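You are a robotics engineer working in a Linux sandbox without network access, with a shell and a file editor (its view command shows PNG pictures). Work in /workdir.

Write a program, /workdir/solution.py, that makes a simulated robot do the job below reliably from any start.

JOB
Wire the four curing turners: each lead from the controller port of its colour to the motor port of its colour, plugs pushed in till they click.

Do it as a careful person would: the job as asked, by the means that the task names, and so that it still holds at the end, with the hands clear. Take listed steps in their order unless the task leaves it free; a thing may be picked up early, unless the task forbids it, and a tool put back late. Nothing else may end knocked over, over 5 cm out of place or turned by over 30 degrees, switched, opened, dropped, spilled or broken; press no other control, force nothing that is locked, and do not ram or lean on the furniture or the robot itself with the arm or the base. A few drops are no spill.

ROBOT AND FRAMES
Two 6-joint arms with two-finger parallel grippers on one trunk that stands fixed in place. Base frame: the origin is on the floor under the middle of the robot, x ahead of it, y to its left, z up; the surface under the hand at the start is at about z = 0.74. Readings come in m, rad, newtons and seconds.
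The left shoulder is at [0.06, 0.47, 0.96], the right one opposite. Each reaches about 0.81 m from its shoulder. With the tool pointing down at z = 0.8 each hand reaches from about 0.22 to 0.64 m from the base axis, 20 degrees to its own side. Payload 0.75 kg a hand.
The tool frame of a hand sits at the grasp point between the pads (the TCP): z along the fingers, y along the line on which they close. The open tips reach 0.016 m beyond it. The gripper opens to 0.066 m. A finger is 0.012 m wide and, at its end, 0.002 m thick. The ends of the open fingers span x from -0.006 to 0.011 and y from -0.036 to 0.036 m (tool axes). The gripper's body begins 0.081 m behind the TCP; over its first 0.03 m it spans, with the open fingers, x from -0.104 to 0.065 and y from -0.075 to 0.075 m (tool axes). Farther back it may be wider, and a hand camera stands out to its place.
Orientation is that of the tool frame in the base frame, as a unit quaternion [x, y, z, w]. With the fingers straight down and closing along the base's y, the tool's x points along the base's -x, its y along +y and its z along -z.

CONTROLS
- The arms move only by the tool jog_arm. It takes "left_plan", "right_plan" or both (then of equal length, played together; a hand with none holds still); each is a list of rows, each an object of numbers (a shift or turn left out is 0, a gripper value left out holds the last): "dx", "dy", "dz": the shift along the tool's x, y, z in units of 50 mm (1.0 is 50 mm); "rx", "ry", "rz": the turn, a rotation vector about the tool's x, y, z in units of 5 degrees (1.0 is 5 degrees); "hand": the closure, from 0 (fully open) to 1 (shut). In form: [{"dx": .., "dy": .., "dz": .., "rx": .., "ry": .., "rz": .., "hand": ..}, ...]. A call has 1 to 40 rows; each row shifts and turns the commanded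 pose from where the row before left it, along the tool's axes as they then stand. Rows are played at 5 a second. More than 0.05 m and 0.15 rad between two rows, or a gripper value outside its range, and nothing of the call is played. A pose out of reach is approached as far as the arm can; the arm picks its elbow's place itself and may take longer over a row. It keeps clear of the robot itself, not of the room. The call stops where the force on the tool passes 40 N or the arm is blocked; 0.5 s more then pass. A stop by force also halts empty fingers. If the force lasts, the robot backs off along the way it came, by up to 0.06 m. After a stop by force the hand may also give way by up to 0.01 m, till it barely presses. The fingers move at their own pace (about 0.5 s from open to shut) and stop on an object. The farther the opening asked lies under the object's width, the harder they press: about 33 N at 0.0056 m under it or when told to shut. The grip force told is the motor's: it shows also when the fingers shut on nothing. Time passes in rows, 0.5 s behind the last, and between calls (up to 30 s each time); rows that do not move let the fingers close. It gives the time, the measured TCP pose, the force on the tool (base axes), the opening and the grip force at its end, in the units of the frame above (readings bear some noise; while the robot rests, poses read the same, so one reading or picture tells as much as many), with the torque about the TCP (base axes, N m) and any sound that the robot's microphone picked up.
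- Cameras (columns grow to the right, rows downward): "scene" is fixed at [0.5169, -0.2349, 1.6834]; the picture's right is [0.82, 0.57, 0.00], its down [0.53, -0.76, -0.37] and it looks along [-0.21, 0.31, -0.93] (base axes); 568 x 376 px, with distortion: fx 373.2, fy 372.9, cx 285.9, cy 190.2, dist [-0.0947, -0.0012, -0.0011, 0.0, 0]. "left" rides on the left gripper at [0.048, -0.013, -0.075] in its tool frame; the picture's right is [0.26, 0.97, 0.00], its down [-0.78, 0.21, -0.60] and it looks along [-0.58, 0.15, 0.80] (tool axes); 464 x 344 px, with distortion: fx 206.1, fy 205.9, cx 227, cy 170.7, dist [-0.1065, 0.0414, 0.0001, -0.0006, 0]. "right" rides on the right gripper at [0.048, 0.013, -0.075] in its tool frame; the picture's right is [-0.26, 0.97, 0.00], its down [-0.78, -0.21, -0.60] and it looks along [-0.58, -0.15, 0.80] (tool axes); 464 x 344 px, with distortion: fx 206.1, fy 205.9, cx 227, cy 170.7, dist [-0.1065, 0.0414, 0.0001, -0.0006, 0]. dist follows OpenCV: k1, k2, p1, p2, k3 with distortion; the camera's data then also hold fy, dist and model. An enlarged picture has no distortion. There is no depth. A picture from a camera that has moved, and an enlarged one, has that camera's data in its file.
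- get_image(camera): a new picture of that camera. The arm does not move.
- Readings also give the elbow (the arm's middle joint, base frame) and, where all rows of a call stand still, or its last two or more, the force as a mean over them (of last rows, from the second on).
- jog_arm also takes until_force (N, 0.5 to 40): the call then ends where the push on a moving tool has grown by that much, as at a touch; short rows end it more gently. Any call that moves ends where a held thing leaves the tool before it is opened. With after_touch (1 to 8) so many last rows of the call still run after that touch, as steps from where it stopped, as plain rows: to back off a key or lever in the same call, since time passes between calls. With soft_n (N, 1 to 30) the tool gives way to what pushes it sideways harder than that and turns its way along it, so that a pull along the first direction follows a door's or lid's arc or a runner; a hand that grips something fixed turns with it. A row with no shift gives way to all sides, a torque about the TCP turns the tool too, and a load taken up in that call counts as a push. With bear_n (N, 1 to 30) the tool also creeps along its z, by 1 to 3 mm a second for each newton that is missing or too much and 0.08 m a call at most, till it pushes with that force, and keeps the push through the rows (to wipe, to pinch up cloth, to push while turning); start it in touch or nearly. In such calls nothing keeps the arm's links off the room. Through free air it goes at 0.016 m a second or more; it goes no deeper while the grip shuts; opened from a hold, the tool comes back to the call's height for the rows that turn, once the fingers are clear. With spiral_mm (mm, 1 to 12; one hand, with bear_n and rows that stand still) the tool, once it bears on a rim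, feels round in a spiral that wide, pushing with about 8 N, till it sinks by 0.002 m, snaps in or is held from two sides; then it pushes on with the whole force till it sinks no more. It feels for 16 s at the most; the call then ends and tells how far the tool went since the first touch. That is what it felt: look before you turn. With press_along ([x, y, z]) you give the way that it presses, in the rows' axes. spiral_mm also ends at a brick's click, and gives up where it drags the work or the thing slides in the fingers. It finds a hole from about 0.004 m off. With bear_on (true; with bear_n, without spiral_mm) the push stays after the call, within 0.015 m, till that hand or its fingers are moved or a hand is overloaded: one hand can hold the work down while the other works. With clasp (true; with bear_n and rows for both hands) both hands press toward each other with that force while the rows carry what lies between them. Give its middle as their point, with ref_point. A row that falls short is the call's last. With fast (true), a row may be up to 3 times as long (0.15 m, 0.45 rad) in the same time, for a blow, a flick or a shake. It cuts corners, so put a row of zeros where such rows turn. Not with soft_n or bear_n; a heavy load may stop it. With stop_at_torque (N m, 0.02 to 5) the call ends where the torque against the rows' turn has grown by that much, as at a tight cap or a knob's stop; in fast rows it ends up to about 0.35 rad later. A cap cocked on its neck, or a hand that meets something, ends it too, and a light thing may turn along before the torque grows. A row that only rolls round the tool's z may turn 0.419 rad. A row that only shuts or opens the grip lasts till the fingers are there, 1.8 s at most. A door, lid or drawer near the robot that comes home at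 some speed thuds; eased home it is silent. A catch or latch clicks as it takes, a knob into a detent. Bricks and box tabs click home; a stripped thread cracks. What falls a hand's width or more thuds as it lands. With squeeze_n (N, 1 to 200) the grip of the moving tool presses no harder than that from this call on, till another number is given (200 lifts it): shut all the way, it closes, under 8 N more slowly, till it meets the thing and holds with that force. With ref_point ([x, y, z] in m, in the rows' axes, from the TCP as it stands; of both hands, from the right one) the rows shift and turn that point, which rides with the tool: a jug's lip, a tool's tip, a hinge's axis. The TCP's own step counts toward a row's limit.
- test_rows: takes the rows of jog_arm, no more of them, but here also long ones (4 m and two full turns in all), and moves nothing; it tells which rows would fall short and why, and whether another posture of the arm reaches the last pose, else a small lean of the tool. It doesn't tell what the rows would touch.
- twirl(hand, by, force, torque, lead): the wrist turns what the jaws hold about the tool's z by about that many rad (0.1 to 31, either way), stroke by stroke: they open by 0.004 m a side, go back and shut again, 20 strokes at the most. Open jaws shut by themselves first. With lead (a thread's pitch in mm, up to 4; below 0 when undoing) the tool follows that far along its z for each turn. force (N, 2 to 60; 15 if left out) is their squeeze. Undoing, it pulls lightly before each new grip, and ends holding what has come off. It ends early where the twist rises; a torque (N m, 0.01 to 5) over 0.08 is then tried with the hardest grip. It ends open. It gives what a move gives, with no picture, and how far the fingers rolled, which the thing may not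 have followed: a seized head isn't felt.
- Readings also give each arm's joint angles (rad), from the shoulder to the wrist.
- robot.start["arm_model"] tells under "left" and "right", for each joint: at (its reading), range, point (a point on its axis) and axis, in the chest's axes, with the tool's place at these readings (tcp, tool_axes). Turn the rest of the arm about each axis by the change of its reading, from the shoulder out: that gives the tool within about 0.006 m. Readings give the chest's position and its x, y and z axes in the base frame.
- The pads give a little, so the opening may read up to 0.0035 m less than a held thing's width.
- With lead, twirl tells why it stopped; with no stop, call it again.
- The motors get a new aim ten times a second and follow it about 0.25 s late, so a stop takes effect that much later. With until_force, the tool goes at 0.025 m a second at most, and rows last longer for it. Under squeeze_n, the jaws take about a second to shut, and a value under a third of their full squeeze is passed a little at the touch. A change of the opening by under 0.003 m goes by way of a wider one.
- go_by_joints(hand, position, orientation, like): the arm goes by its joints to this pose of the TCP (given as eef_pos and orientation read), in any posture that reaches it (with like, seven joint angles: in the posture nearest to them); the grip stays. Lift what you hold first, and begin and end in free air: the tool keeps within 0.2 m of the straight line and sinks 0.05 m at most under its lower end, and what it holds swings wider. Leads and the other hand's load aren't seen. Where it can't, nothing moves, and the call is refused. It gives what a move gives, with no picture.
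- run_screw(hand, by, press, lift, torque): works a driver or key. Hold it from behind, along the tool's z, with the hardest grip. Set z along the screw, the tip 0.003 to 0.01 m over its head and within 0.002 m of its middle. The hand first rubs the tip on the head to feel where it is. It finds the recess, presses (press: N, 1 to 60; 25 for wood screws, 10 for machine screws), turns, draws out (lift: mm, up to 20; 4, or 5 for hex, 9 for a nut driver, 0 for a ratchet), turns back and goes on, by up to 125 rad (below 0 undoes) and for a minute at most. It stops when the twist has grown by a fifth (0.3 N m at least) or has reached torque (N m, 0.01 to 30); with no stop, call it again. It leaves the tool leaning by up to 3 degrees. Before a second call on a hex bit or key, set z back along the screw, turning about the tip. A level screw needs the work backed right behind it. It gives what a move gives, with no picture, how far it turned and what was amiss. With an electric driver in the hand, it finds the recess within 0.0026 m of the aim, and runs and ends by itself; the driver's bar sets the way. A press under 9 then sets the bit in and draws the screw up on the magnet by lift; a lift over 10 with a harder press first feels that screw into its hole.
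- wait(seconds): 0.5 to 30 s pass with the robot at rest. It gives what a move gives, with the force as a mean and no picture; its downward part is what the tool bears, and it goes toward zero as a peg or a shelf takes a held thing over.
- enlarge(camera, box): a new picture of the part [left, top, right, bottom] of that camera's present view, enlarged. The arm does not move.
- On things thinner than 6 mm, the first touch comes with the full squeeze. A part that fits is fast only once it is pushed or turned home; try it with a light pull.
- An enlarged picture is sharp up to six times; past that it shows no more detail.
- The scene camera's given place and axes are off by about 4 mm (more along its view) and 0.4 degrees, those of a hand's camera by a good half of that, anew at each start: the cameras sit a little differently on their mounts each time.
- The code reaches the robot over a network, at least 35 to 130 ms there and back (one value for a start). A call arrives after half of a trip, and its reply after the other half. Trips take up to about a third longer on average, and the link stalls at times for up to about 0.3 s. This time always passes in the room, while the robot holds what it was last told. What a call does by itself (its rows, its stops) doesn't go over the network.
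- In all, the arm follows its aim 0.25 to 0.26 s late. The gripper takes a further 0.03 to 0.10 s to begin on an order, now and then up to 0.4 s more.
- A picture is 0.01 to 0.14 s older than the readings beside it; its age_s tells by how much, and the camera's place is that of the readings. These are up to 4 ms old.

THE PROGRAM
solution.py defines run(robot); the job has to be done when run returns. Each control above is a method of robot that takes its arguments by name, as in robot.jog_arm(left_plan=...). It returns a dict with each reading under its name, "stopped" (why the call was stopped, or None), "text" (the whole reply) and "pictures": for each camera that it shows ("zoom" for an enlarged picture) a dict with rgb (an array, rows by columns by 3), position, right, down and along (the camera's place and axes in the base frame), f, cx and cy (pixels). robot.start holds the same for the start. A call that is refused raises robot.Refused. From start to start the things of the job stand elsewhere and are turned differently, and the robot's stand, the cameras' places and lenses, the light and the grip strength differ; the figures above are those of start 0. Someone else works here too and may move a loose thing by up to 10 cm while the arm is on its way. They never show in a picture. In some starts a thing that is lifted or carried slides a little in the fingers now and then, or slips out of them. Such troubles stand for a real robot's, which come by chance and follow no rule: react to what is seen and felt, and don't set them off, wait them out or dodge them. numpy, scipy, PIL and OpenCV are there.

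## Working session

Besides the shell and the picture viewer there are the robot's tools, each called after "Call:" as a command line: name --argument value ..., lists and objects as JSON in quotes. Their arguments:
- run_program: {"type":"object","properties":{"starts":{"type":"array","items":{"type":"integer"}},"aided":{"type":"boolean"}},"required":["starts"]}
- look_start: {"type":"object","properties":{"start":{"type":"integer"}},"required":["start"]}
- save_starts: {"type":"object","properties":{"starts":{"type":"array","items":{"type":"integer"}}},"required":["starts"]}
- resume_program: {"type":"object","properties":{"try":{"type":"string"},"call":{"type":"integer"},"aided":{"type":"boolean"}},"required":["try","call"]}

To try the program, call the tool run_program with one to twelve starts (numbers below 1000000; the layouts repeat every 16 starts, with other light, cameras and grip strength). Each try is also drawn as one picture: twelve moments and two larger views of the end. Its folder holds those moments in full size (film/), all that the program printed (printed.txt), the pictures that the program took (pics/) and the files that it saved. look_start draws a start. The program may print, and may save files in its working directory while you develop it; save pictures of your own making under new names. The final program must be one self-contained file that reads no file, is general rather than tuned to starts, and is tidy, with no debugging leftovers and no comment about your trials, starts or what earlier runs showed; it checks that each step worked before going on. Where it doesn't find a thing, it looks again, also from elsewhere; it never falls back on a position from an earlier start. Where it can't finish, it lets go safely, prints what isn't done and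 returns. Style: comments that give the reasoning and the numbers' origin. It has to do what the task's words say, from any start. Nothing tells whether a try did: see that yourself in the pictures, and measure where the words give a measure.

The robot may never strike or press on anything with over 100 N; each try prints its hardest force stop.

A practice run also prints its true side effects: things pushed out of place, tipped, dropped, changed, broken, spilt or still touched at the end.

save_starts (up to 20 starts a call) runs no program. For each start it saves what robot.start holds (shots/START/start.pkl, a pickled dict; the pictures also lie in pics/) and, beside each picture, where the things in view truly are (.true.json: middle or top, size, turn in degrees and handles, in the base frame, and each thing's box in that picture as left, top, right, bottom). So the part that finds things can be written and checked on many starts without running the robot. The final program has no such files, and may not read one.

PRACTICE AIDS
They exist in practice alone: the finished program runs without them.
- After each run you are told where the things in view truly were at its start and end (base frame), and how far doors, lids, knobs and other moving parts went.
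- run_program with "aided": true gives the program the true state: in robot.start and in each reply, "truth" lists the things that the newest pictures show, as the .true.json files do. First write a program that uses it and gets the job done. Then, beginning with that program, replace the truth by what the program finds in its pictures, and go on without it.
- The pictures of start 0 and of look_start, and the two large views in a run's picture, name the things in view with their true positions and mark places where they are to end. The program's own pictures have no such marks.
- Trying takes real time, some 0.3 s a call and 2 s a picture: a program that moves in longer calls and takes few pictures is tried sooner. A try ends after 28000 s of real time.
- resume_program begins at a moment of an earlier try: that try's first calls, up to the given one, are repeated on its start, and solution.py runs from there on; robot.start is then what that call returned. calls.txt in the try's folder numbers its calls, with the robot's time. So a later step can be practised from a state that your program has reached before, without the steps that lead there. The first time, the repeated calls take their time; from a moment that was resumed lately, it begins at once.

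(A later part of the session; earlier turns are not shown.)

Call:
run_program --starts '[20000,20001,20002,20003,20004,20005,20006,20007,20008,20009,20010,20015]'

```text
start 20000: the program ran to its end; ended at 605 s after 415 calls; force stops 0; side effects: none; picture: runs/033_start20000/film.png
truly, at the start (base frame, m): green lead middle [0.37, 0.199, 0.744]; green plug middle [0.47, 0.241, 0.747], turned -85.0 degrees; green plug middle [0.476, 0.175, 0.747], turned -86.0 degrees; blue lead middle [0.341, 0.121, 0.744]; blue plug middle [0.45, 0.125, 0.748], turned -106.0 degrees; blue plug middle [0.432, 0.061, 0.747], turned -106.0 degrees; yellow lead middle [0.306, -0.048, 0.743]; yellow plug middle [0.413, -0.031, 0.747], turned -99.0 degrees; yellow plug middle [0.403, -0.097, 0.747], turned -99.0 degrees; red lead middle [0.296, -0.219, 0.743]; red plug middle [0.384, -0.155, 0.747], turned -72.0 degrees; red plug middle [0.405, -0.218, 0.747], turned -72.0 degrees
truly, at the end (base frame, m): green lead middle [0.414, -0.105, 0.762]; green plug middle [0.505, 0.005, 0.78], turned -90.0 degrees; green plug middle [0.505, -0.22, 0.78], turned -90.0 degrees; blue lead middle [0.403, -0.084, 0.757]; blue plug middle [0.505, -0.035, 0.78], turned -89.0 degrees; blue plug middle [0.505, -0.13, 0.779], turned -90.0 degrees; yellow lead middle [0.416, 0.158, 0.758]; yellow plug middle [0.505, 0.27, 0.78], turned -90.0 degrees; yellow plug middle [0.505, 0.045, 0.78], turned -90.0 degrees; red lead middle [0.403, 0.133, 0.759]; red plug middle [0.505, 0.18, 0.78], turned -90.0 degrees; red plug middle [0.505, 0.085, 0.78], turned -90.0 degrees
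right hand takes the red plug aside
right hand takes the yellow plug aside
left hand takes the blue plug to the motor
right hand takes the blue plug to the motor
  clicked into the motor
left hand takes the blue plug to the controller
  clicked into the controller
left hand takes the green plug aside
  lifting its lead clear
right hand takes the green plug to the motor
  clicked into the motor
right hand takes the green plug to the controller
  clicked into the controller
right hand takes the yellow plug to the motor
left hand takes the yellow plug to the motor
  clicked into the motor
left hand takes the yellow plug to the controller
  clicked into the controller
right hand takes the red plug to the motor
left hand takes the red plug to the motor
  clicked into the motor
left hand takes the red plug to the controller
  clicked into the controller
all four leads are wired

start 20001: the program ran to its end; ended at 598 s after 425 calls; force stops 0; side effects: none; picture: runs/033_start20001/film.png
truly, at the start (base frame, m): green lead middle [0.311, 0.212, 0.743]; green plug middle [0.376, 0.299, 0.747], turned -55.0 degrees; green plug middle [0.415, 0.245, 0.747], turned -56.0 degrees; blue lead middle [0.304, 0.166, 0.745]; blue plug middle [0.412, 0.177, 0.748], turned -100.0 degrees; blue plug middle [0.399, 0.114, 0.747], turned -101.0 degrees; yellow lead middle [0.319, -0.041, 0.743]; yellow plug middle [0.417, 0.006, 0.747], turned -82.0 degrees; yellow plug middle [0.426, -0.059, 0.747], turned -82.0 degrees; red lead middle [0.311, -0.193, 0.743]; red plug middle [0.415, -0.162, 0.747], turned -91.0 degrees; red plug middle [0.414, -0.228, 0.747], turned -91.0 degrees
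truly, at the end (base frame, m): green lead middle [0.364, -0.107, 0.764]; green plug middle [0.455, 0.005, 0.78], turned -90.0 degrees; green plug middle [0.455, -0.22, 0.78], turned -90.0 degrees; blue lead middle [0.353, -0.082, 0.758]; blue plug middle [0.455, -0.035, 0.78], turned -91.0 degrees; blue plug middle [0.455, -0.13, 0.78], turned -91.0 degrees; yellow lead middle [0.366, 0.158, 0.758]; yellow plug middle [0.455, 0.27, 0.78], turned -89.0 degrees; yellow plug middle [0.455, 0.045, 0.78], turned -90.0 degrees; red lead middle [0.353, 0.133, 0.759]; red plug middle [0.455, 0.18, 0.78], turned -90.0 degrees; red plug middle [0.455, 0.085, 0.78], turned -90.0 degrees
right hand takes the red plug aside
right hand takes the yellow plug aside
left hand takes the blue plug to the motor
right hand takes the blue plug to the motor
  clicked into the motor
right hand takes the blue plug to the controller
  a finger stopped 12 mm above the table
right hand takes the blue plug to the controller
  clicked into the controller
left hand takes the green plug to the motor
right hand takes the green plug to the motor
  clicked into the motor
right hand takes the green plug to the controller
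  clicked into the controller
right hand takes the yellow plug to the motor
left hand takes the yellow plug to the motor
  clicked into the motor
left hand takes the yellow plug to the controller
  clicked into the controller
right hand takes the red plug to the motor
left hand takes the red plug to the motor
  clicked into the motor
left hand takes the red plug to the controller
  clicked into the controller
all four leads are wired

start 20002: the program ran to its end; ended at 643 s after 431 calls; force stops 0; side effects: none; picture: runs/033_start20002/film.png
truly, at the start (base frame, m): green lead middle [0.302, 0.301, 0.743]; green plug middle [0.4, 0.348, 0.747], turned -82.0 degrees; green plug middle [0.409, 0.282, 0.747], turned -82.0 degrees; blue lead middle [0.282, 0.133, 0.743]; blue plug middle [0.389, 0.152, 0.747], turned -97.0 degrees; blue plug middle [0.381, 0.087, 0.747], turned -97.0 degrees; yellow lead middle [0.3, -0.073, 0.743]; yellow plug middle [0.379, -0.002, 0.747], turned -60.0 degrees; yellow plug middle [0.412, -0.059, 0.747], turned -60.0 degrees; red lead middle [0.249, -0.189, 0.743]; red plug middle [0.337, -0.125, 0.747], turned -72.0 degrees; red plug middle [0.358, -0.188, 0.747], turned -72.0 degrees
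truly, at the end (base frame, m): green lead middle [0.364, -0.058, 0.765]; green plug middle [0.455, 0.055, 0.78], turned -91.0 degrees; green plug middle [0.455, -0.17, 0.78], turned -90.0 degrees; blue lead middle [0.353, -0.029, 0.758]; blue plug middle [0.454, 0.015, 0.779], turned -90.0 degrees; blue plug middle [0.455, -0.08, 0.78], turned -90.0 degrees; yellow lead middle [0.366, 0.212, 0.758]; yellow plug middle [0.455, 0.32, 0.78], turned -90.0 degrees; yellow plug middle [0.455, 0.095, 0.78], turned -90.0 degrees; red lead middle [0.353, 0.184, 0.758]; red plug middle [0.455, 0.23, 0.779], turned -90.0 degrees; red plug middle [0.455, 0.135, 0.78], turned -90.0 degrees
right hand takes the red plug aside
right hand takes the yellow plug aside
left hand takes the blue plug to the motor
  clicked into the motor
left hand takes the blue plug to the controller
  clicked into the controller
left hand takes the green plug to the motor
right hand takes the green plug to the motor
right hand takes the green plug to the motor
  clicked into the motor
left hand takes the green plug to the controller
  clicked into the controller
right hand takes the yellow plug to the motor
left hand takes the yellow plug to the motor
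  clicked into the motor
left hand takes the yellow plug to the controller
  clicked into the controller
right hand takes the red plug to the motor
left hand takes the red plug to the motor
left hand takes the red plug to the motor
  clicked into the motor
left hand takes the red plug to the controller
  clicked into the controller
all four leads are wired

start 20003: the program ran to its end; ended at 577 s after 416 calls; force stops 1, the hardest at 40 N; side effects: none; picture: runs/033_start20003/film.png
truly, at the start (base frame, m): green lead middle [0.351, 0.187, 0.743]; green plug middle [0.461, 0.189, 0.747], turned -103.0 degrees; green plug middle [0.44, 0.125, 0.747], turned -108.0 degrees; blue lead middle [0.331, 0.071, 0.743]; blue plug middle [0.435, 0.038, 0.747], turned -121.0 degrees; blue plug middle [0.399, -0.013, 0.747], turned -125.0 degrees; yellow lead middle [0.299, -0.152, 0.743]; yellow plug middle [0.38, -0.079, 0.747], turned -66.0 degrees; yellow plug middle [0.407, -0.139, 0.747], turned -66.0 degrees; red lead middle [0.266, -0.22, 0.744]; red plug middle [0.373, -0.198, 0.747], turned -96.0 degrees; red plug middle [0.366, -0.263, 0.747], turned -96.0 degrees
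truly, at the end (base frame, m): green lead middle [0.413, -0.158, 0.764]; green plug middle [0.505, -0.045, 0.78], turned -90.0 degrees; green plug middle [0.505, -0.27, 0.78], turned -90.0 degrees; blue lead middle [0.403, -0.132, 0.758]; blue plug middle [0.505, -0.085, 0.78], turned -90.0 degrees; blue plug middle [0.505, -0.18, 0.78], turned -90.0 degrees; yellow lead middle [0.416, 0.109, 0.759]; yellow plug middle [0.505, 0.22, 0.78], turned -90.0 degrees; yellow plug middle [0.505, -0.005, 0.78], turned -90.0 degrees; red lead middle [0.403, 0.082, 0.759]; red plug middle [0.505, 0.13, 0.779], turned -90.0 degrees; red plug middle [0.505, 0.035, 0.78], turned -90.0 degrees
right hand takes the red plug aside
right hand takes the yellow plug aside
right hand takes the blue plug to the motor
  clicked into the motor
right hand takes the blue plug to the controller
  clicked into the controller
left hand takes the green plug to the motor
right hand takes the green plug to the motor
  clicked into the motor
right hand takes the green plug to the controller
  no click from the green plug
  no click from the green plug
  clicked into the controller
right hand takes the yellow plug to the motor
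left hand takes the yellow plug to the motor
  clicked into the motor
left hand takes the yellow plug to the controller
  clicked into the controller
right hand takes the red plug to the motor
left hand takes the red plug to the motor
  clicked into the motor
left hand takes the red plug to the controller
  clicked into the controller
all four leads are wired

start 20004: the program ran to its end; ended at 613 s after 437 calls; force stops 0; side effects: none; picture: runs/033_start20004/film.png
truly, at the start (base frame, m): green lead middle [0.324, 0.243, 0.744]; green plug middle [0.411, 0.312, 0.747], turned -70.0 degrees; green plug middle [0.431, 0.248, 0.747], turned -69.0 degrees; blue lead middle [0.346, 0.147, 0.744]; blue plug middle [0.454, 0.162, 0.747], turned -99.0 degrees; blue plug middle [0.443, 0.097, 0.747], turned -100.0 degrees; yellow lead middle [0.319, 0.005, 0.743]; yellow plug middle [0.422, 0.04, 0.747], turned -89.0 degrees; yellow plug middle [0.423, -0.026, 0.747], turned -89.0 degrees; red lead middle [0.262, -0.112, 0.743]; red plug middle [0.37, -0.097, 0.747], turned -100.0 degrees; red plug middle [0.358, -0.162, 0.747], turned -100.0 degrees
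truly, at the end (base frame, m): green lead middle [0.414, -0.058, 0.762]; green plug middle [0.505, 0.055, 0.779], turned -90.0 degrees; green plug middle [0.505, -0.17, 0.78], turned -90.0 degrees; blue lead middle [0.404, -0.031, 0.757]; blue plug middle [0.505, 0.015, 0.78], turned -90.0 degrees; blue plug middle [0.505, -0.08, 0.78], turned -90.0 degrees; yellow lead middle [0.416, 0.208, 0.758]; yellow plug middle [0.505, 0.32, 0.78], turned -89.0 degrees; yellow plug middle [0.505, 0.095, 0.78], turned -89.0 degrees; red lead middle [0.403, 0.183, 0.759]; red plug middle [0.505, 0.23, 0.78], turned -90.0 degrees; red plug middle [0.505, 0.135, 0.78], turned -90.0 degrees
right hand takes the red plug aside
right hand takes the yellow plug aside
left hand takes the blue plug to the motor
right hand takes the blue plug to the motor
  clicked into the motor
left hand takes the blue plug to the controller
  clicked into the controller
left hand takes the green plug aside
  lifting its lead clear
right hand takes the green plug to the motor
right hand takes the green plug to the motor
  clicked into the motor
left hand takes the green plug to the controller
  clicked into the controller
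right hand takes the yellow plug to the motor
left hand takes the yellow plug to the motor
  clicked into the motor
left hand takes the yellow plug to the controller
  clicked into the controller
right hand takes the red plug to the motor
left hand takes the red plug to the motor
  clicked into the motor
left hand takes the red plug to the controller
  clicked into the controller
all four leads are wired

start 20005: the program ran to its end; ended at 642 s after 431 calls; force stops 1, the hardest at 40 N; side effects: none; picture: runs/033_start20005/film.png
truly, at the start (base frame, m): green lead middle [0.342, 0.074, 0.743]; green plug middle [0.424, 0.14, 0.747], turned -62.0 degrees; green plug middle [0.455, 0.082, 0.747], turned -62.0 degrees; blue lead middle [0.302, -0.032, 0.743]; blue plug middle [0.396, 0.025, 0.747], turned -77.0 degrees; blue plug middle [0.411, -0.04, 0.747], turned -76.0 degrees; yellow lead middle [0.283, -0.13, 0.744]; yellow plug middle [0.39, -0.11, 0.748], turned -95.0 degrees; yellow plug middle [0.382, -0.174, 0.747], turned -98.0 degrees; red lead middle [0.356, -0.303, 0.743]; red plug middle [0.459, -0.267, 0.747], turned -88.0 degrees; red plug middle [0.461, -0.333, 0.747], turned -88.0 degrees
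truly, at the end (base frame, m): green lead middle [0.414, -0.204, 0.763]; green plug middle [0.505, -0.095, 0.78], turned -90.0 degrees; green plug middle [0.505, -0.32, 0.78], turned -90.0 degrees; blue lead middle [0.404, -0.179, 0.758]; blue plug middle [0.505, -0.135, 0.78], turned -90.0 degrees; blue plug middle [0.505, -0.23, 0.78], turned -90.0 degrees; yellow lead middle [0.416, 0.059, 0.758]; yellow plug middle [0.505, 0.17, 0.78], turned -90.0 degrees; yellow plug middle [0.505, -0.055, 0.78], turned -90.0 degrees; red lead middle [0.403, 0.034, 0.758]; red plug middle [0.505, 0.08, 0.78], turned -90.0 degrees; red plug middle [0.505, -0.015, 0.78], turned -90.0 degrees
right hand takes the red plug aside
right hand takes the yellow plug aside
right hand takes the blue plug to the motor
  clicked into the motor
right hand takes the blue plug to the controller
  clicked into the controller
left hand takes the green plug to the motor
right hand takes the green plug to the motor
  clicked into the motor
right hand takes the green plug to the controller
  clicked into the controller
right hand takes the yellow plug to the motor
left hand takes the yellow plug to the motor
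  clicked into the motor
right hand takes the yellow plug to the controller
right hand takes the yellow plug to the controller
  clicked into the controller
right hand takes the red plug to the motor
left hand takes the red plug to the motor
left hand takes the red plug to the motor
  clicked into the motor
right hand takes the red plug to the controller
  clicked into the controller
all four leads are wired

start 20006: the program ran to its end; ended at 757 s after 474 calls; force stops 0; side effects: none; picture: runs/033_start20006/film.png
truly, at the start (base frame, m): green lead middle [0.278, 0.116, 0.745]; green plug middle [0.374, 0.166, 0.747], turned -78.0 degrees; green plug middle [0.387, 0.103, 0.748], turned -84.0 degrees; blue lead middle [0.284, 0.041, 0.743]; blue plug middle [0.393, 0.04, 0.747], turned -107.0 degrees; blue plug middle [0.373, -0.022, 0.747], turned -107.0 degrees; yellow lead middle [0.292, -0.149, 0.743]; yellow plug middle [0.4, -0.134, 0.747], turned -100.0 degrees; yellow plug middle [0.389, -0.199, 0.747], turned -100.0 degrees; red lead middle [0.292, -0.346, 0.743]; red plug middle [0.398, -0.319, 0.747], turned -93.0 degrees; red plug middle [0.394, -0.385, 0.747], turned -93.0 degrees
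truly, at the end (base frame, m): green lead middle [0.363, -0.208, 0.763]; green plug middle [0.454, -0.095, 0.779], turned -90.0 degrees; green plug middle [0.455, -0.32, 0.78], turned -90.0 degrees; blue lead middle [0.354, -0.175, 0.757]; blue plug middle [0.455, -0.135, 0.779], turned -90.0 degrees; blue plug middle [0.455, -0.23, 0.78], turned -91.0 degrees; yellow lead middle [0.366, 0.059, 0.758]; yellow plug middle [0.455, 0.17, 0.78], turned -90.0 degrees; yellow plug middle [0.455, -0.055, 0.78], turned -90.0 degrees; red lead middle [0.353, 0.037, 0.759]; red plug middle [0.455, 0.08, 0.78], turned -90.0 degrees; red plug middle [0.455, -0.015, 0.78], turned -90.0 degrees
right hand takes the red plug aside
right hand takes the yellow plug aside
right hand takes the blue plug to the motor
  clicked into the motor
right hand takes the blue plug to the controller
  clicked into the controller
right hand takes the green plug to the motor
  no click from the green plug
  clicked into the motor
right hand takes the green plug to the controller
  clicked into the controller
right hand takes the yellow plug to the motor
left hand takes the yellow plug to the motor
  clicked into the motor
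right hand takes the yellow plug to the controller
right hand takes the yellow plug to the controller
  clicked into the controller
right hand takes the red plug to the motor
  clicked into the motor
right hand takes the red plug to the controller
  the red plug is not where it was seen
right hand takes the red plug to the controller
  the red plug is out of reach
right hand takes the red plug to the controller
  the red plug is out of reach
left hand takes the red plug to the controller
right hand takes the red plug to the controller
right hand takes the red plug to the controller
right hand takes the red plug to the controller
right hand takes the red plug to the controller
  clicked into the controller
all four leads are wired

start 20007: the program ran to its end; ended at 584 s after 389 calls; force stops 0; side effects: none; picture: runs/033_start20007/film.png
truly, at the start (base frame, m): green lead middle [0.336, 0.237, 0.743]; green plug middle [0.44, 0.204, 0.747], turned -125.0 degrees; green plug middle [0.402, 0.15, 0.747], turned -125.0 degrees; blue lead middle [0.325, 0.044, 0.743]; blue plug middle [0.434, 0.037, 0.747], turned -111.0 degrees; blue plug middle [0.41, -0.024, 0.747], turned -111.0 degrees; yellow lead middle [0.313, -0.149, 0.743]; yellow plug middle [0.403, -0.099, 0.747], turned -70.0 degrees; yellow plug middle [0.426, -0.161, 0.747], turned -70.0 degrees; red lead middle [0.274, -0.248, 0.743]; red plug middle [0.373, -0.203, 0.747], turned -83.0 degrees; red plug middle [0.381, -0.268, 0.747], turned -83.0 degrees
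truly, at the end (base frame, m): green lead middle [0.413, -0.157, 0.765]; green plug middle [0.505, -0.045, 0.78], turned -90.0 degrees; green plug middle [0.505, -0.27, 0.78], turned -90.0 degrees; blue lead middle [0.403, -0.13, 0.759]; blue plug middle [0.505, -0.085, 0.78], turned -90.0 degrees; blue plug middle [0.505, -0.18, 0.78], turned -90.0 degrees; yellow lead middle [0.416, 0.112, 0.758]; yellow plug middle [0.505, 0.22, 0.78], turned -90.0 degrees; yellow plug middle [0.505, -0.005, 0.78], turned -90.0 degrees; red lead middle [0.403, 0.083, 0.759]; red plug middle [0.505, 0.13, 0.78], turned -90.0 degrees; red plug middle [0.505, 0.035, 0.779], turned -90.0 degrees
right hand takes the red plug aside
right hand takes the yellow plug aside
right hand takes the blue plug to the motor
  clicked into the motor
right hand takes the blue plug to the controller
  clicked into the controller
left hand takes the green plug to the motor
right hand takes the green plug to the motor
  clicked into the motor
right hand takes the green plug to the controller
  clicked into the controller
right hand takes the yellow plug to the motor
left hand takes the yellow plug to the motor
  clicked into the motor
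left hand takes the yellow plug to the controller
  clicked into the controller
right hand takes the red plug to the motor
left hand takes the red plug to the motor
  clicked into the motor
left hand takes the red plug to the controller
  clicked into the controller
all four leads are wired

start 20008: the program ran to its end; ended at 608 s after 422 calls; force stops 0; side effects: none; picture: runs/033_start20008/film.png
truly, at the start (base frame, m): green lead middle [0.302, 0.192, 0.743]; green plug middle [0.405, 0.229, 0.747], turned -88.0 degrees; green plug middle [0.407, 0.163, 0.747], turned -88.0 degrees; blue lead middle [0.327, -0.023, 0.743]; blue plug middle [0.433, 0.017, 0.747], turned -88.0 degrees; blue plug middle [0.429, -0.049, 0.747], turned -88.0 degrees; yellow lead middle [0.336, -0.048, 0.744]; yellow plug middle [0.44, -0.016, 0.747], turned -90.0 degrees; yellow plug middle [0.44, -0.082, 0.747], turned -90.0 degrees; red lead middle [0.363, -0.197, 0.743]; red plug middle [0.469, -0.173, 0.747], turned -95.0 degrees; red plug middle [0.464, -0.239, 0.747], turned -95.0 degrees
truly, at the end (base frame, m): green lead middle [0.413, -0.106, 0.763]; green plug middle [0.504, 0.006, 0.779], turned -90.0 degrees; green plug middle [0.505, -0.219, 0.78], turned -91.0 degrees; blue lead middle [0.403, -0.082, 0.758]; blue plug middle [0.504, -0.035, 0.779], turned -90.0 degrees; blue plug middle [0.505, -0.13, 0.78], turned -90.0 degrees; yellow lead middle [0.416, 0.159, 0.758]; yellow plug middle [0.504, 0.27, 0.781], turned -90.0 degrees; yellow plug middle [0.505, 0.045, 0.78], turned -90.0 degrees; red lead middle [0.403, 0.133, 0.759]; red plug middle [0.504, 0.18, 0.781], turned -90.0 degrees; red plug middle [0.504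, 0.085, 0.779], turned -90.0 degrees
right hand takes the red plug aside
right hand takes the yellow plug aside
right hand takes the yellow plug aside
right hand takes the blue plug to the motor
  clicked into the motor
right hand takes the blue plug to the controller
  clicked into the controller
left hand takes the green plug to the motor
right hand takes the green plug to the motor
  clicked into the motor
right hand takes the green plug to the controller
  clicked into the controller
right hand takes the yellow plug to the motor
left hand takes the yellow plug to the motor
  clicked into the motor
left hand takes the yellow plug to the controller
  clicked into the controller
right hand takes the red plug to the motor
left hand takes the red plug to the motor
  clicked into the motor
left hand takes the red plug to the controller
  clicked into the controller
all four leads are wired

start 20009: the program ran to its end; ended at 684 s after 477 calls; force stops 1, the hardest at 40 N; side effects: none; picture: runs/033_start20009/film.png
truly, at the start (base frame, m): green lead middle [0.378, 0.209, 0.743]; green plug middle [0.457, 0.284, 0.747], turned -65.0 degrees; green plug middle [0.485, 0.224, 0.747], turned -65.0 degrees; blue lead middle [0.291, 0.037, 0.743]; blue plug middle [0.371, 0.112, 0.747], turned -64.0 degrees; blue plug middle [0.399, 0.052, 0.747], turned -64.0 degrees; yellow lead middle [0.367, -0.01, 0.746]; yellow plug middle [0.472, 0.031, 0.747], turned -88.0 degrees; yellow plug middle [0.474, -0.035, 0.747], turned -88.0 degrees; red lead middle [0.374, -0.256, 0.743]; red plug middle [0.471, -0.208, 0.747], turned -81.0 degrees; red plug middle [0.481, -0.273, 0.747], turned -81.0 degrees
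truly, at the end (base frame, m): green lead middle [0.414, -0.107, 0.764]; green plug middle [0.505, 0.005, 0.78], turned -90.0 degrees; green plug middle [0.505, -0.22, 0.78], turned -90.0 degrees; blue lead middle [0.403, -0.084, 0.759]; blue plug middle [0.505, -0.035, 0.78], turned -90.0 degrees; blue plug middle [0.505, -0.13, 0.78], turned -90.0 degrees; yellow lead middle [0.413, 0.157, 0.759]; yellow plug middle [0.505, 0.27, 0.78], turned -90.0 degrees; yellow plug middle [0.504, 0.045, 0.779], turned -89.0 degrees; red lead middle [0.403, 0.134, 0.758]; red plug middle [0.504, 0.18, 0.779], turned -90.0 degrees; red plug middle [0.504, 0.085, 0.779], turned -90.0 degrees
right hand takes the red plug aside
right hand takes the yellow plug aside
  a finger stopped 15 mm above the table
right hand takes the yellow plug aside
  a finger stopped 10 mm above the table
right hand takes the yellow plug aside
right hand takes the yellow plug aside
right hand takes the blue plug to the motor
right hand takes the blue plug to the motor
  clicked into the motor
right hand takes the blue plug to the controller
right hand takes the blue plug to the controller
  clicked into the controller
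left hand takes the green plug to the motor
right hand takes the green plug to the motor
  clicked into the motor
right hand takes the green plug to the controller
  clicked into the controller
right hand takes the yellow plug to the motor
left hand takes the yellow plug to the motor
  clicked into the motor
left hand takes the yellow plug to the controller
  clicked into the controller
right hand takes the red plug to the motor
left hand takes the red plug to the motor
  clicked into the motor
left hand takes the red plug to the controller
  clicked into the controller
all four leads are wired

start 20010: the program ran to its end; ended at 566 s after 383 calls; force stops 0; side effects: none; picture: runs/033_start20010/film.png
truly, at the start (base frame, m): green lead middle [0.286, 0.178, 0.743]; green plug middle [0.35, 0.267, 0.747], turned -53.0 degrees; green plug middle [0.39, 0.214, 0.747], turned -54.0 degrees; blue lead middle [0.345, 0.085, 0.744]; blue plug middle [0.464, 0.108, 0.747], turned -93.0 degrees; blue plug middle [0.431, 0.057, 0.747], turned -85.0 degrees; yellow lead middle [0.36, -0.028, 0.743]; yellow plug middle [0.468, -0.014, 0.747], turned -96.0 degrees; yellow plug middle [0.457, -0.074, 0.747], turned -99.0 degrees; red lead middle [0.309, -0.242, 0.743]; red plug middle [0.387, -0.166, 0.747], turned -63.0 degrees; red plug middle [0.417, -0.225, 0.747], turned -63.0 degrees
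truly, at the end (base frame, m): green lead middle [0.413, -0.107, 0.764]; green plug middle [0.505, 0.005, 0.78], turned -90.0 degrees; green plug middle [0.505, -0.22, 0.779], turned -90.0 degrees; blue lead middle [0.403, -0.079, 0.758]; blue plug middle [0.505, -0.035, 0.78], turned -90.0 degrees; blue plug middle [0.505, -0.13, 0.78], turned -90.0 degrees; yellow lead middle [0.416, 0.159, 0.758]; yellow plug middle [0.505, 0.27, 0.78], turned -90.0 degrees; yellow plug middle [0.504, 0.045, 0.781], turned -90.0 degrees; red lead middle [0.403, 0.134, 0.759]; red plug middle [0.505, 0.18, 0.78], turned -90.0 degrees; red plug middle [0.505, 0.085, 0.78], turned -90.0 degrees
right hand takes the red plug aside
right hand takes the yellow plug aside
right hand takes the blue plug to the motor
  clicked into the motor
right hand takes the blue plug to the controller
  clicked into the controller
left hand takes the green plug to the motor
right hand takes the green plug to the motor
  clicked into the motor
right hand takes the green plug to the controller
  clicked into the controller
right hand takes the yellow plug to the motor
left hand takes the yellow plug to the motor
  clicked into the motor
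left hand takes the yellow plug to the controller
  clicked into the controller
right hand takes the red plug to the motor
left hand takes the red plug to the motor
  clicked into the motor
left hand takes the red plug to the controller
  clicked into the controller
all four leads are wired

start 20015: the program ran to its end; ended at 611 s after 417 calls; force stops 0; side effects: none; picture: runs/033_start20015/film.png
truly, at the start (base frame, m): green lead middle [0.295, 0.231, 0.745]; green plug middle [0.404, 0.255, 0.747], turned -94.0 degrees; green plug middle [0.392, 0.191, 0.747], turned -96.0 degrees; blue lead middle [0.293, 0.12, 0.744]; blue plug middle [0.402, 0.111, 0.747], turned -114.0 degrees; blue plug middle [0.376, 0.049, 0.747], turned -112.0 degrees; yellow lead middle [0.365, -0.006, 0.75]; yellow plug middle [0.465, 0.037, 0.747], turned -83.0 degrees; yellow plug middle [0.473, -0.028, 0.747], turned -83.0 degrees; red lead middle [0.356, -0.053, 0.743]; red plug middle [0.464, -0.072, 0.747], turned -118.0 degrees; red plug middle [0.433, -0.13, 0.747], turned -118.0 degrees
truly, at the end (base frame, m): green lead middle [0.414, -0.107, 0.762]; green plug middle [0.505, 0.005, 0.779], turned -90.0 degrees; green plug middle [0.505, -0.22, 0.78], turned -90.0 degrees; blue lead middle [0.404, -0.082, 0.757]; blue plug middle [0.505, -0.035, 0.78], turned -90.0 degrees; blue plug middle [0.505, -0.13, 0.78], turned -90.0 degrees; yellow lead middle [0.414, 0.16, 0.763]; yellow plug middle [0.504, 0.27, 0.78], turned -90.0 degrees; yellow plug middle [0.505, 0.045, 0.78], turned -91.0 degrees; red lead middle [0.403, 0.132, 0.76]; red plug middle [0.505, 0.18, 0.78], turned -90.0 degrees; red plug middle [0.505, 0.085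, 0.78], turned -88.0 degrees
right hand takes the red plug aside
right hand takes the yellow plug aside
right hand takes the blue plug to the motor
right hand takes the blue plug to the motor
  clicked into the motor
left hand takes the blue plug to the controller
  clicked into the controller
left hand takes the green plug aside
  lifting its lead clear
right hand takes the green plug to the motor
  clicked into the motor
right hand takes the green plug to the controller
  clicked into the controller
right hand takes the yellow plug to the motor
left hand takes the yellow plug to the motor
  clicked into the motor
left hand takes the yellow plug to the controller
  clicked into the controller
right hand takes the red plug to the motor
left hand takes the red plug to the motor
  clicked into the motor
left hand takes the red plug to the controller
  clicked into the controller
all four leads are wired
```

```bash
cd /workdir; md5sum solution.py; wc solution.py; ls runs | tail -15; cat runs/033_start20006/printed.txt; ls runs/033_start20006
```

```text
827e60714d6940e04dbd15f554e23a88  solution.py
 1782 12035 89570 solution.py
032_start152
032_start168
032_start5000
033_start20000
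033_start20001
033_start20002
033_start20003
033_start20004
033_start20005
033_start20006
033_start20007
033_start20008
033_start20009
033_start20010
033_start20015
right hand takes the red plug aside
right hand takes the yellow plug aside
right hand takes the blue plug to the motor
  clicked into the motor
right hand takes the blue plug to the controller
  clicked into the controller
right hand takes the green plug to the motor
  no click from the green plug
  clicked into the motor
right hand takes the green plug to the controller
  clicked into the controller
right hand takes the yellow plug to the motor
left hand takes the yellow plug to the motor
  clicked into the motor
right hand takes the yellow plug to the controller
right hand takes the yellow plug to the controller
  clicked into the controller
right hand takes the red plug to the motor
  clicked into the motor
right hand takes the red plug to the controller
  the red plug is not where it was seen
right hand takes the red plug to the controller
  the red plug is out of reach
right hand takes the red plug to the controller
  the red plug is out of reach
left hand takes the red plug to the controller
right hand takes the red plug to the controller
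right hand takes the red plug to the controller
right hand takes the red plug to the controller
right hand takes the red plug to the controller
  clicked into the controller
all four leads are wired
calls.txt
film
film.png
pics
printed.txt
solution.py
```

```bash
cd /workdir; sed -n 1,420p solution.py
```

```text
"""Wires the four curing turners: each lead from the controller port of its colour to the motor port of its colour.

The hands' cameras first find the eight ports, which also calibrates the arms. Then, move by move, the table is
charted from above and one plug is taken up, steered into its hole by sight and pressed till it clicks. In the end
each port is looked at from near.

Lengths are in metres, and poses are 4 x 4 matrices in the base frame. The robot's sizes and the table's height come
from the robot's description; the sizes and colours of ports, plugs and cables are measured in enlarged pictures.
"""
from collections import namedtuple
from itertools import pairwise, product

import cv2
import numpy as np
from scipy.optimize import least_squares, nnls
from scipy.spatial.transform import Rotation

MM = 0.001
DEG = np.pi / 180
COLOURS = ('red', 'yellow', 'green', 'blue')
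SIDE = {'left': 1, 'right': -1}
TABLE_Z = 0.74

# A port's frame: origin in the middle of the hole, x into the face, z up.
PORT_Z = 0.78
HOLE_RADIUS = 3.25 * MM
LABEL_SIZE = np.array([31.85, 11.9]) * MM
LABEL_RISE = 24 * MM

# A plug's frame: origin in the middle of its body, x toward the barrel.
BODY = np.array([29.4, 14.45, 14.45]) * MM
BODY_ROUNDING = 2.6 * MM
BOOT_LENGTH, BOOT_RADII = 10.1 * MM, (4.45 * MM, 2.9 * MM)
BARREL_LENGTH = 10 * MM
TIP = BODY[0] / 2 + BARREL_LENGTH
LYING_Z = TABLE_Z + BODY[2] / 2


# ---------------------------------------------------------------- geometry

def unit(vector):
    return vector / np.linalg.norm(vector)


def frame(position=(0, 0, 0), rotation=None):
    """A pose as a 4 x 4 matrix."""
    pose = np.eye(4)
    pose[:3, 3] = position
    if rotation is not None:
        pose[:3, :3] = rotation
    return pose


def nudge(step):
    """The pose of a shift and a rotation vector, six numbers in all."""
    return frame(step[:3], cv2.Rodrigues(np.array(step[3:], float))[0])


def turn_of(pose):
    return Rotation.from_matrix(pose[:3, :3]).as_rotvec()


def between(a, b):
    """Pose b as seen from pose a, as a shift and a rotation vector."""
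    relative = np.linalg.inv(a) @ b
    return np.r_[relative[:3, 3], turn_of(relative)]


def distance(a, b):
    return np.linalg.norm(a[:3, 3] - b[:3, 3])


def level(position, heading):
    """An upright frame whose x points along this heading."""
    return nudge(np.r_[position, 0, 0, heading])


def heading_of(pose):
    return np.arctan2(pose[1, 0], pose[0, 0])


def wrap(angle):
    return (angle + np.pi) % (2 * np.pi) - np.pi


def carry(pose, points):
    return np.asarray(points) @ pose[:3, :3].T + pose[:3, 3]


def tool_pose(position, heading, lean, roll=0.0):
    """The hand from above, its fingers leaning toward the heading and its camera behind them."""
    turn = Rotation.from_euler('ZXY', [heading, roll, -lean]).as_matrix()
    return frame(position, turn @ np.diag([-1.0, 1.0, -1.0]))


# ---------------------------------------------------------------- pictures

# Hue and its tolerance (degrees) and the least saturation, once the table is balanced to white.
# The motors' brass lies only 15 degrees from yellow, so that band is narrow.
PAINT = {'red': (1, 14, 0.40), 'yellow': (52, 8, 0.42), 'green': (131, 28, 0.33), 'blue': (214, 16, 0.36)}
# Where a picture is overexposed the strongest channel is cut off, and these hues drift by up to so many degrees.
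GLARE_DRIFT = {'yellow': (0, 14), 'blue': (-24, 0)}


def white_gain(rgb):
    """Channel gains that make the brightest pale surface, the table, neutral."""
    rgb = rgb.reshape(-1, 3).astype(np.float32)
    value = rgb.max(1)
    pale = (value - rgb.min(1) < 0.3 * value) & (value < 250)
    white = np.median(rgb[pale & (value >= np.percentile(value[pale], 85))], axis=0)
    return white.mean() / white


def camera_pose(picture):
    axes = np.column_stack([picture['right'], picture['down'], picture['along']])
    return frame(picture['position'], Rotation.from_matrix(axes).as_matrix())


class View:
    """A white-balanced pinhole picture with its camera's pose."""

    def __init__(self, picture, gain):
        rgb = np.ascontiguousarray(picture['rgb'])
        self.f, self.centre = picture['f'], np.array([picture['cx'], picture['cy']])
        self.matrix = np.array([[self.f, 0, self.centre[0]], [0, self.f, self.centre[1]], [0, 0, 1]])
        if 'dist' in picture:
            rgb = cv2.undistort(rgb, self.matrix, np.array(picture['dist'], float))
        self.rgb = rgb.astype(np.float32) * np.float32(gain)
        self.size = np.array(rgb.shape[1::-1])
        self.pose = camera_pose(picture)
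        self.hsv = cv2.cvtColor(cv2.GaussianBlur(self.rgb, (0, 0), 0.6), cv2.COLOR_RGB2HSV)
        self.glare = cv2.GaussianBlur(np.float32(rgb.max(2) >= 250), (0, 0), 0.6)
        self.fields = {}

    def paint(self, colour, pale=False):
        """How much each pixel has this colour, from 0 to 1, in light and shadow alike."""
        if (colour, pale) not in self.fields:
            hue, tolerance, least = PAINT[colour]
            least *= 0.58 if pale else 1
            off = (self.hsv[..., 0] - hue + 180) % 360 - 180
            off = np.abs(off - self.glare * np.clip(off, *GLARE_DRIFT.get(colour, (0, 0))))
            # The floor under the brightness keeps the grain of the black fingers from counting.
            saturation = self.hsv[..., 1] * self.hsv[..., 2] / (self.hsv[..., 2] + 6)
            self.fields[colour, pale] = np.float32(np.clip(0.5 + 1.2 * (tolerance - off) / tolerance, 0, 1)
                                                   * np.clip(0.5 + 1.4 * (saturation - least) / least, 0, 1))
        return self.fields[colour, pale]

    def other_paint(self, colour):
        return np.max([self.paint(other) for other in COLOURS if other != colour], axis=0)

    def label_paint(self, colour, width):
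        """The same with a label's lettering, up to this many pixels wide, filled in."""
        if colour == 'yellow':
            # Green blurs into brass by way of yellow; such fringes are thin.
            field = cv2.morphologyEx(self.paint(colour), cv2.MORPH_OPEN, np.ones((3, 3)))
        else:
            # White lettering makes a blurred label paler.
            field = self.paint(colour, pale=True)
        return cv2.morphologyEx(field, cv2.MORPH_CLOSE, cv2.getStructuringElement(cv2.MORPH_ELLIPSE, (width, width)))

    def local(self, points):
        return (np.asarray(points) - self.pose[:3, 3]) @ self.pose[:3, :3]

    def project(self, points):
        local = self.local(points)
        return self.centre + self.f * local[..., :2] / np.maximum(local[..., 2:], 0.01)

    def scale(self, point):
        """Pixels per metre at this point."""
        return self.f / max(self.local(point)[2], 0.01)

    def on_plane(self, pixels, height):
        """Where the rays through these pixels meet a level plane."""
        flat = (np.asarray(pixels, float) - self.centre) / self.f
        rays = np.concatenate([flat, np.ones_like(flat[..., :1])], -1) @ self.pose[:3, :3].T
        return self.pose[:3, 3] + rays * (height - self.pose[2, 3]) / np.minimum(rays[..., 2:], -1e-3)

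    def shows(self, pixels, margin=0):
        return np.all((pixels >= margin) & (pixels <= self.size - 1 - margin), axis=-1)


def sample(image, pixels):
    """The image's values at an array of pixel places, rows by columns by 2."""
    return cv2.remap(image, np.float32(pixels), None, cv2.INTER_LINEAR, borderMode=cv2.BORDER_REPLICATE)


def find_edges(view, field, pixels, normals, reach, gap=2.5):
    """How far along its normal each outline point is from the place where the field falls.

    The field tells which edge is meant. The place is then taken halfway between the plain
    colours on both sides, since a hue or saturation step lies off the true edge in a blurred picture.
    Returns the distances in pixels and a weight for each.
    """
    step = 0.5
    lag = int(round(gap / step))
    span = int(np.ceil(reach / step)) + 2 * lag
    along = np.arange(-span, span + 1) * step
    tangents = normals[:, ::-1] * [1, -1]
    grid = pixels[:, None] + along[None, :, None] * normals[:, None]
    grids = [grid + shift * tangents[:, None] for shift in (-1, 0, 1)]
    amount = np.mean([sample(field, g) for g in grids], axis=0)
    rgb = np.mean([sample(view.rgb, g) for g in grids], axis=0)
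    inner = slice(2 * lag, -2 * lag)
    fall = (np.roll(amount, lag, 1) - np.roll(amount, -lag, 1))[:, inner]
    change = np.linalg.norm(np.roll(rgb, 2, 1) - np.roll(rgb, -2, 1), axis=2)[:, inner]
    score = np.maximum(fall, 0) * np.sqrt(change) * (1 - 0.4 * (along[inner] / (reach + step)) ** 2)
    best = score.argmax(1)
    rows = np.arange(len(pixels))
    window = rgb[rows[:, None], (best + 2 * lag)[:, None] + np.arange(-lag, lag + 1)]
    contrast = window[:, 0] - window[:, -1]
    strength = np.linalg.norm(contrast, axis=1)
    share = np.einsum('nkc,nc->nk', window - window[:, -1:], contrast) / (strength[:, None] ** 2 + 1e-6)
    offset = along[best + 2 * lag] + step * (np.clip(share, 0, 1).sum(1) - 0.5 - lag)
    weight = np.clip((fall[rows, best] - 0.08) / 0.25, 0, 1) * np.clip((strength - 4) / 12, 0, 1)
    return offset, weight * view.shows(pixels + offset[:, None] * normals, gap)


def best_shift(field, pixels, normals, reach, band):
    """The shift of a whole outline that best has the field inside it and not outside, and its score."""
    pad = int(np.ceil(reach + band)) + 2
    soft = cv2.GaussianBlur(field, (0, 0), max(0.5 * band, 0.5))
    soft = cv2.copyMakeBorder(soft, pad, pad, pad, pad, cv2.BORDER_REPLICATE)
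    reach = int(reach)
    total = np.zeros((2 * reach + 1,) * 2, np.float32)
    seen = np.all((pixels >= 0) & (pixels < field.shape[::-1]), axis=1)
    for pixel, normal in zip(pixels[seen], normals[seen]):
        inside, outside = (soft[v:v + 2 * reach + 1, u:u + 2 * reach + 1] for u, v in
                           np.rint([pixel - band * normal, pixel + band * normal]).astype(int) + pad - reach)
        total += np.maximum(inside - outside, -0.2)
    v, u = np.unravel_index(total.argmax(), total.shape)
    return np.array([u - reach, v - reach], float), total[v, u] / max(seen.sum(), 1)


def shifted(view, pose, shift):
    """The pose moved across the line of sight by so many pixels."""
    return frame(view.pose[:3, :2] @ shift / view.scale(pose[:3, 3])) @ pose


def fit_pose(view, measure, pose, prior, spread, reaches):
    """Fit a pose to edges, near a prior with this spread (shift and turn in the thing's axes).

    measure(pose, reach) gives outline points in the thing's frame, their normals in the picture,
    the pixels where their edges were found, and weights. Returns the pose and the share of the
    outline that lies on an edge.
    """
    spread = np.asarray(spread, float)
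    for reach in reaches:
        points, normals, found, weight = measure(pose, reach)
        if np.count_nonzero(weight) < 8:
            return pose, 0.0
        slack = max(0.5, 0.25 * reach)

        def misfit(candidate):
            return np.sum((view.project(carry(candidate, points)) - found) * normals, axis=1)

        for _ in range(4):
            error = misfit(pose)
            slope = np.column_stack([(misfit(pose @ nudge(1e-5 * axis)) - error) / 1e-5 for axis in np.eye(6)])
            # Neighbouring points err alike, so the whole outline counts as 30 points at the most.
            trust = weight / (1 + (error / slack) ** 2) ** 2 / slack ** 2 * min(1, 30 / len(points))
            stiffness = slope.T @ (slope * trust[:, None]) + np.diag(spread ** -2)
            pull = slope.T @ (trust * error) + between(prior, pose) / spread ** 2
            pose = pose @ nudge(-np.linalg.solve(stiffness, pull))
    return pose, float(np.mean((weight > 0.2) & (np.abs(misfit(pose)) < 1.2)))


def outward(view, pose, points, directions):
    """Unit normals in the picture for outline points of a port's face, given their outward directions."""
    base = view.project(carry(pose, points))
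    tangents = view.project(carry(pose, points + 1e-4 * np.cross([1, 0, 0], directions))) - base
    normals = tangents[:, ::-1] * [1, -1] / np.linalg.norm(tangents, axis=1, keepdims=True)
    away = view.project(carry(pose, points + 1e-4 * directions)) - base
    return base, normals * np.sign(np.sum(normals * away, axis=1))[:, None]


# ---------------------------------------------------------------- ports

def label_outline():
    """Points along the label's four edges in the port's frame, with their outward directions."""
    points, directions = [], []
    for axis, count in ((0, 8), (1, 14)):
        for sign in (-1, 1):
            edge = np.zeros((count, 2))
            edge[:, axis], edge[:, 1 - axis] = sign, np.linspace(-0.85, 0.85, count)
            points.append(edge * LABEL_SIZE / 2 + [0, LABEL_RISE])
            directions.append(np.tile(sign * np.eye(2)[axis], (count, 1)))
    return (np.insert(np.vstack(part), 0, 0, axis=1) for part in (points, directions))


LABEL_POINTS, LABEL_DIRECTIONS = label_outline()
LABEL_CORNERS = np.array([[0, y * LABEL_SIZE[0] / 2, LABEL_RISE + z * LABEL_SIZE[1] / 2]
                          for y, z in ((1, 1), (-1, 1), (-1, -1), (1, -1))])
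PORT_MARKS = np.vstack([LABEL_CORNERS, np.zeros(3)])
RIM = np.array([[0, np.cos(a), np.sin(a)] for a in np.linspace(0, 2 * np.pi, 16, endpoint=False)])


def find_hole(view, pose, reach):
    """The shift in pixels from the expected hole to a round patch unlike its surround, and its contrast.

    The hole is shiny and mirrors whatever faces it, so any colour counts that differs from the
    face in the same way all round.
    """
    steps = np.arange(-np.ceil(reach), np.ceil(reach) + 0.1, 0.5 if reach < 6 else 1.0)
    shifts = np.stack(np.meshgrid(steps, steps), -1).reshape(-1, 2)
    log = np.log(cv2.GaussianBlur(view.rgb, (0, 0), 0.7) + 12)
    inside, outside = (sample(log, view.project(carry(pose, RIM * HOLE_RADIUS * size)) + shifts[:, None])
                       for size in (0.68, 1.35))
    step = inside - outside
    usual = step.mean(1)
    agree = np.einsum('nkc,nc->nk', step, usual) / (np.linalg.norm(usual, axis=1, keepdims=True) + 1e-6)
    score = np.sort(agree, axis=1)[:, 2:8].mean(1) / np.sqrt(3)
    return shifts[score.argmax()], float(score.max())


def hole_edges(view, pose, shift):
    """The rim's points, normals, found pixels and weights for a hole lying this far from its pose."""
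    points = RIM * HOLE_RADIUS
    pixels, normals = outward(view, pose, points, RIM)
    pixels = pixels + shift
    radius = HOLE_RADIUS * view.scale(pose[:3, 3])
    middle = view.project(pose[:3, 3]) + shift
    core = sample(view.rgb, (middle + 0.6 * (pixels - middle))[None])[0].mean(0)
    face = np.median(sample(view.rgb, (middle + 1.5 * (pixels - middle))[None])[0], axis=0)
    field = np.clip((view.rgb - face) @ (core - face) / (np.sum((core - face) ** 2) + 1), 0, 1)
    offset, weight = find_edges(view, np.float32(field), pixels, normals, max(1, 0.2 * radius),
                                np.clip(0.4 * radius, 1, 2.5))
    return points, normals, pixels + offset[:, None] * normals, weight


def fit_port(view, colour, guess, spread, search=0.0, with_hole=True):
    """Fit a port's label and hole, looked for within 'search' metres of the guess.

    Returns the pose, the share of the label's outline found and the hole's contrast (0 if unseen).
    """
    scale = view.scale(guess[:3, 3])
    field = view.label_paint(colour, 2 * int(1.3 * MM * scale) + 3)
    gap = np.clip(1.2 * MM * scale, 1.0, 2.5)
    pose = guess
    if search:
        shift, _ = best_shift(field, *outward(view, pose, LABEL_POINTS, LABEL_DIRECTIONS),
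                              search * scale, max(1.0, 1.2 * MM * scale))
        pose = shifted(view, pose, shift)

    def label(pose, reach):
        pixels, normals = outward(view, pose, LABEL_POINTS, LABEL_DIRECTIONS)
        offset, weight = find_edges(view, field, pixels, normals, reach, gap)
        return LABEL_POINTS, normals, pixels + offset[:, None] * normals, weight

    reaches = [max(1.5, size * MM * scale) for size in (2.5, 1.5, 0.8, 0.4)]
    pose, share = fit_pose(view, label, pose, guess, spread, reaches)
    if not with_hole or not view.shows(view.project(pose[:3, 3]), HOLE_RADIUS * scale):
        return pose, share, 0.0
    shift, contrast = find_hole(view, pose, max(3.0, 2.5 * MM * scale))
    if contrast < 0.05:
        return pose, share, 0.0
    hole = hole_edges(view, pose, shift)

    def both(pose, reach):
        return [np.concatenate(pair) for pair in zip(label(pose, reach), hole)]

    pose, _ = fit_pose(view, both, pose, guess, spread, [max(reaches[0], 4 * np.linalg.norm(shift)), 3, 1.5])
    return pose, share, contrast


def blobs(mask, least):
    contours, _ = cv2.findContours(mask.astype(np.uint8), cv2.RETR_EXTERNAL, cv2.CHAIN_APPROX_NONE)
    return [c[:, 0].astype(float) for c in contours if cv2.contourArea(c) >= least]


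def under_label(view, outline):
    """Where the hole would lie if this outline in the picture were a label's."""
    return view.on_plane(outline.mean(0), PORT_Z + LABEL_RISE) - [0, 0, LABEL_RISE]


def label_guess(view, contour):
    """The upright port whose label would have this outline, or None if it is no such rectangle."""
    hull = cv2.convexHull(np.float32(contour))
    quad = cv2.approxPolyN(hull, 4).reshape(-1, 2) if len(hull) > 4 else hull.reshape(-1, 2)
    if len(quad) != 4 or cv2.contourArea(np.float32(contour)) < 0.6 * cv2.contourArea(quad):
        return None
    start = under_label(view, quad)
    expected = view.project(carry(level(start, 0), LABEL_CORNERS))
    orders = [np.roll(q, k, axis=0) for q in (quad, quad[::-1]) for k in range(4)]
    quad = min(orders, key=lambda q: np.sum((q - expected) ** 2))

    def misfit(x):
        corners = view.project(carry(level(x[:3], x[3]), LABEL_CORNERS))
        return np.r_[(corners - quad).ravel(), (x[2] - PORT_Z) / 0.02, x[3] / (15 * DEG)]

    result = least_squares(misfit, np.r_[start, 0], x_scale=[0.01, 0.01, 0.01, 0.2], max_nfev=20)
    if np.abs(result.fun[:8]).max() > 1.5 + 0.12 * np.linalg.norm(quad[0] - quad[1]):
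        return None
    return level(result.x[:3], result.x[3])


def find_ports(view):
    """All ports in plain sight, as (name, pose); a name is (colour, 'motor' or 'controller')."""
    ports = {}
    for colour in COLOURS:
        for contour in blobs(view.label_paint(colour, 7) > 0.45, 200):
            rough = level(under_label(view, contour), 0)
            if not view.shows(contour, 2).all() or distance(rough, view.pose) > 0.6:
                continue
            guess = label_guess(view, contour)
            # A lead mirrored in the brass can run into a label and spoil its outline.
            guess, search = (rough, 0.015) if guess is None else (guess, 0)
            pose, share, contrast = fit_port(view, colour, guess, [0.03] * 3 + [5 * DEG, 5 * DEG, 12 * DEG], search)
            # A label lying on top of a box, or a plug, fits no upright face with a hole at port height.
            if share < 0.7 or contrast < 0.08 or abs(pose[2, 3] - PORT_Z) > 0.05 or pose[2, 2] < np.cos(14 * DEG):
                continue
            around = sample(view.hsv, view.project(carry(pose, RIM * 3 * HOLE_RADIUS))[None])[0]
            brass = np.mean(around[:, 1] * around[:, 2] > 0.3 * (around[:, 2] + 15))
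            if 0.25 < brass < 0.7:
                continue
            name = (colour, 'motor' if brass > 0.5 else 'controller')
            if name not in ports or share > ports[name][1]:
                ports[name] = (pose, share)
    return {name: pose for name, (pose, _) in ports.items()}
```

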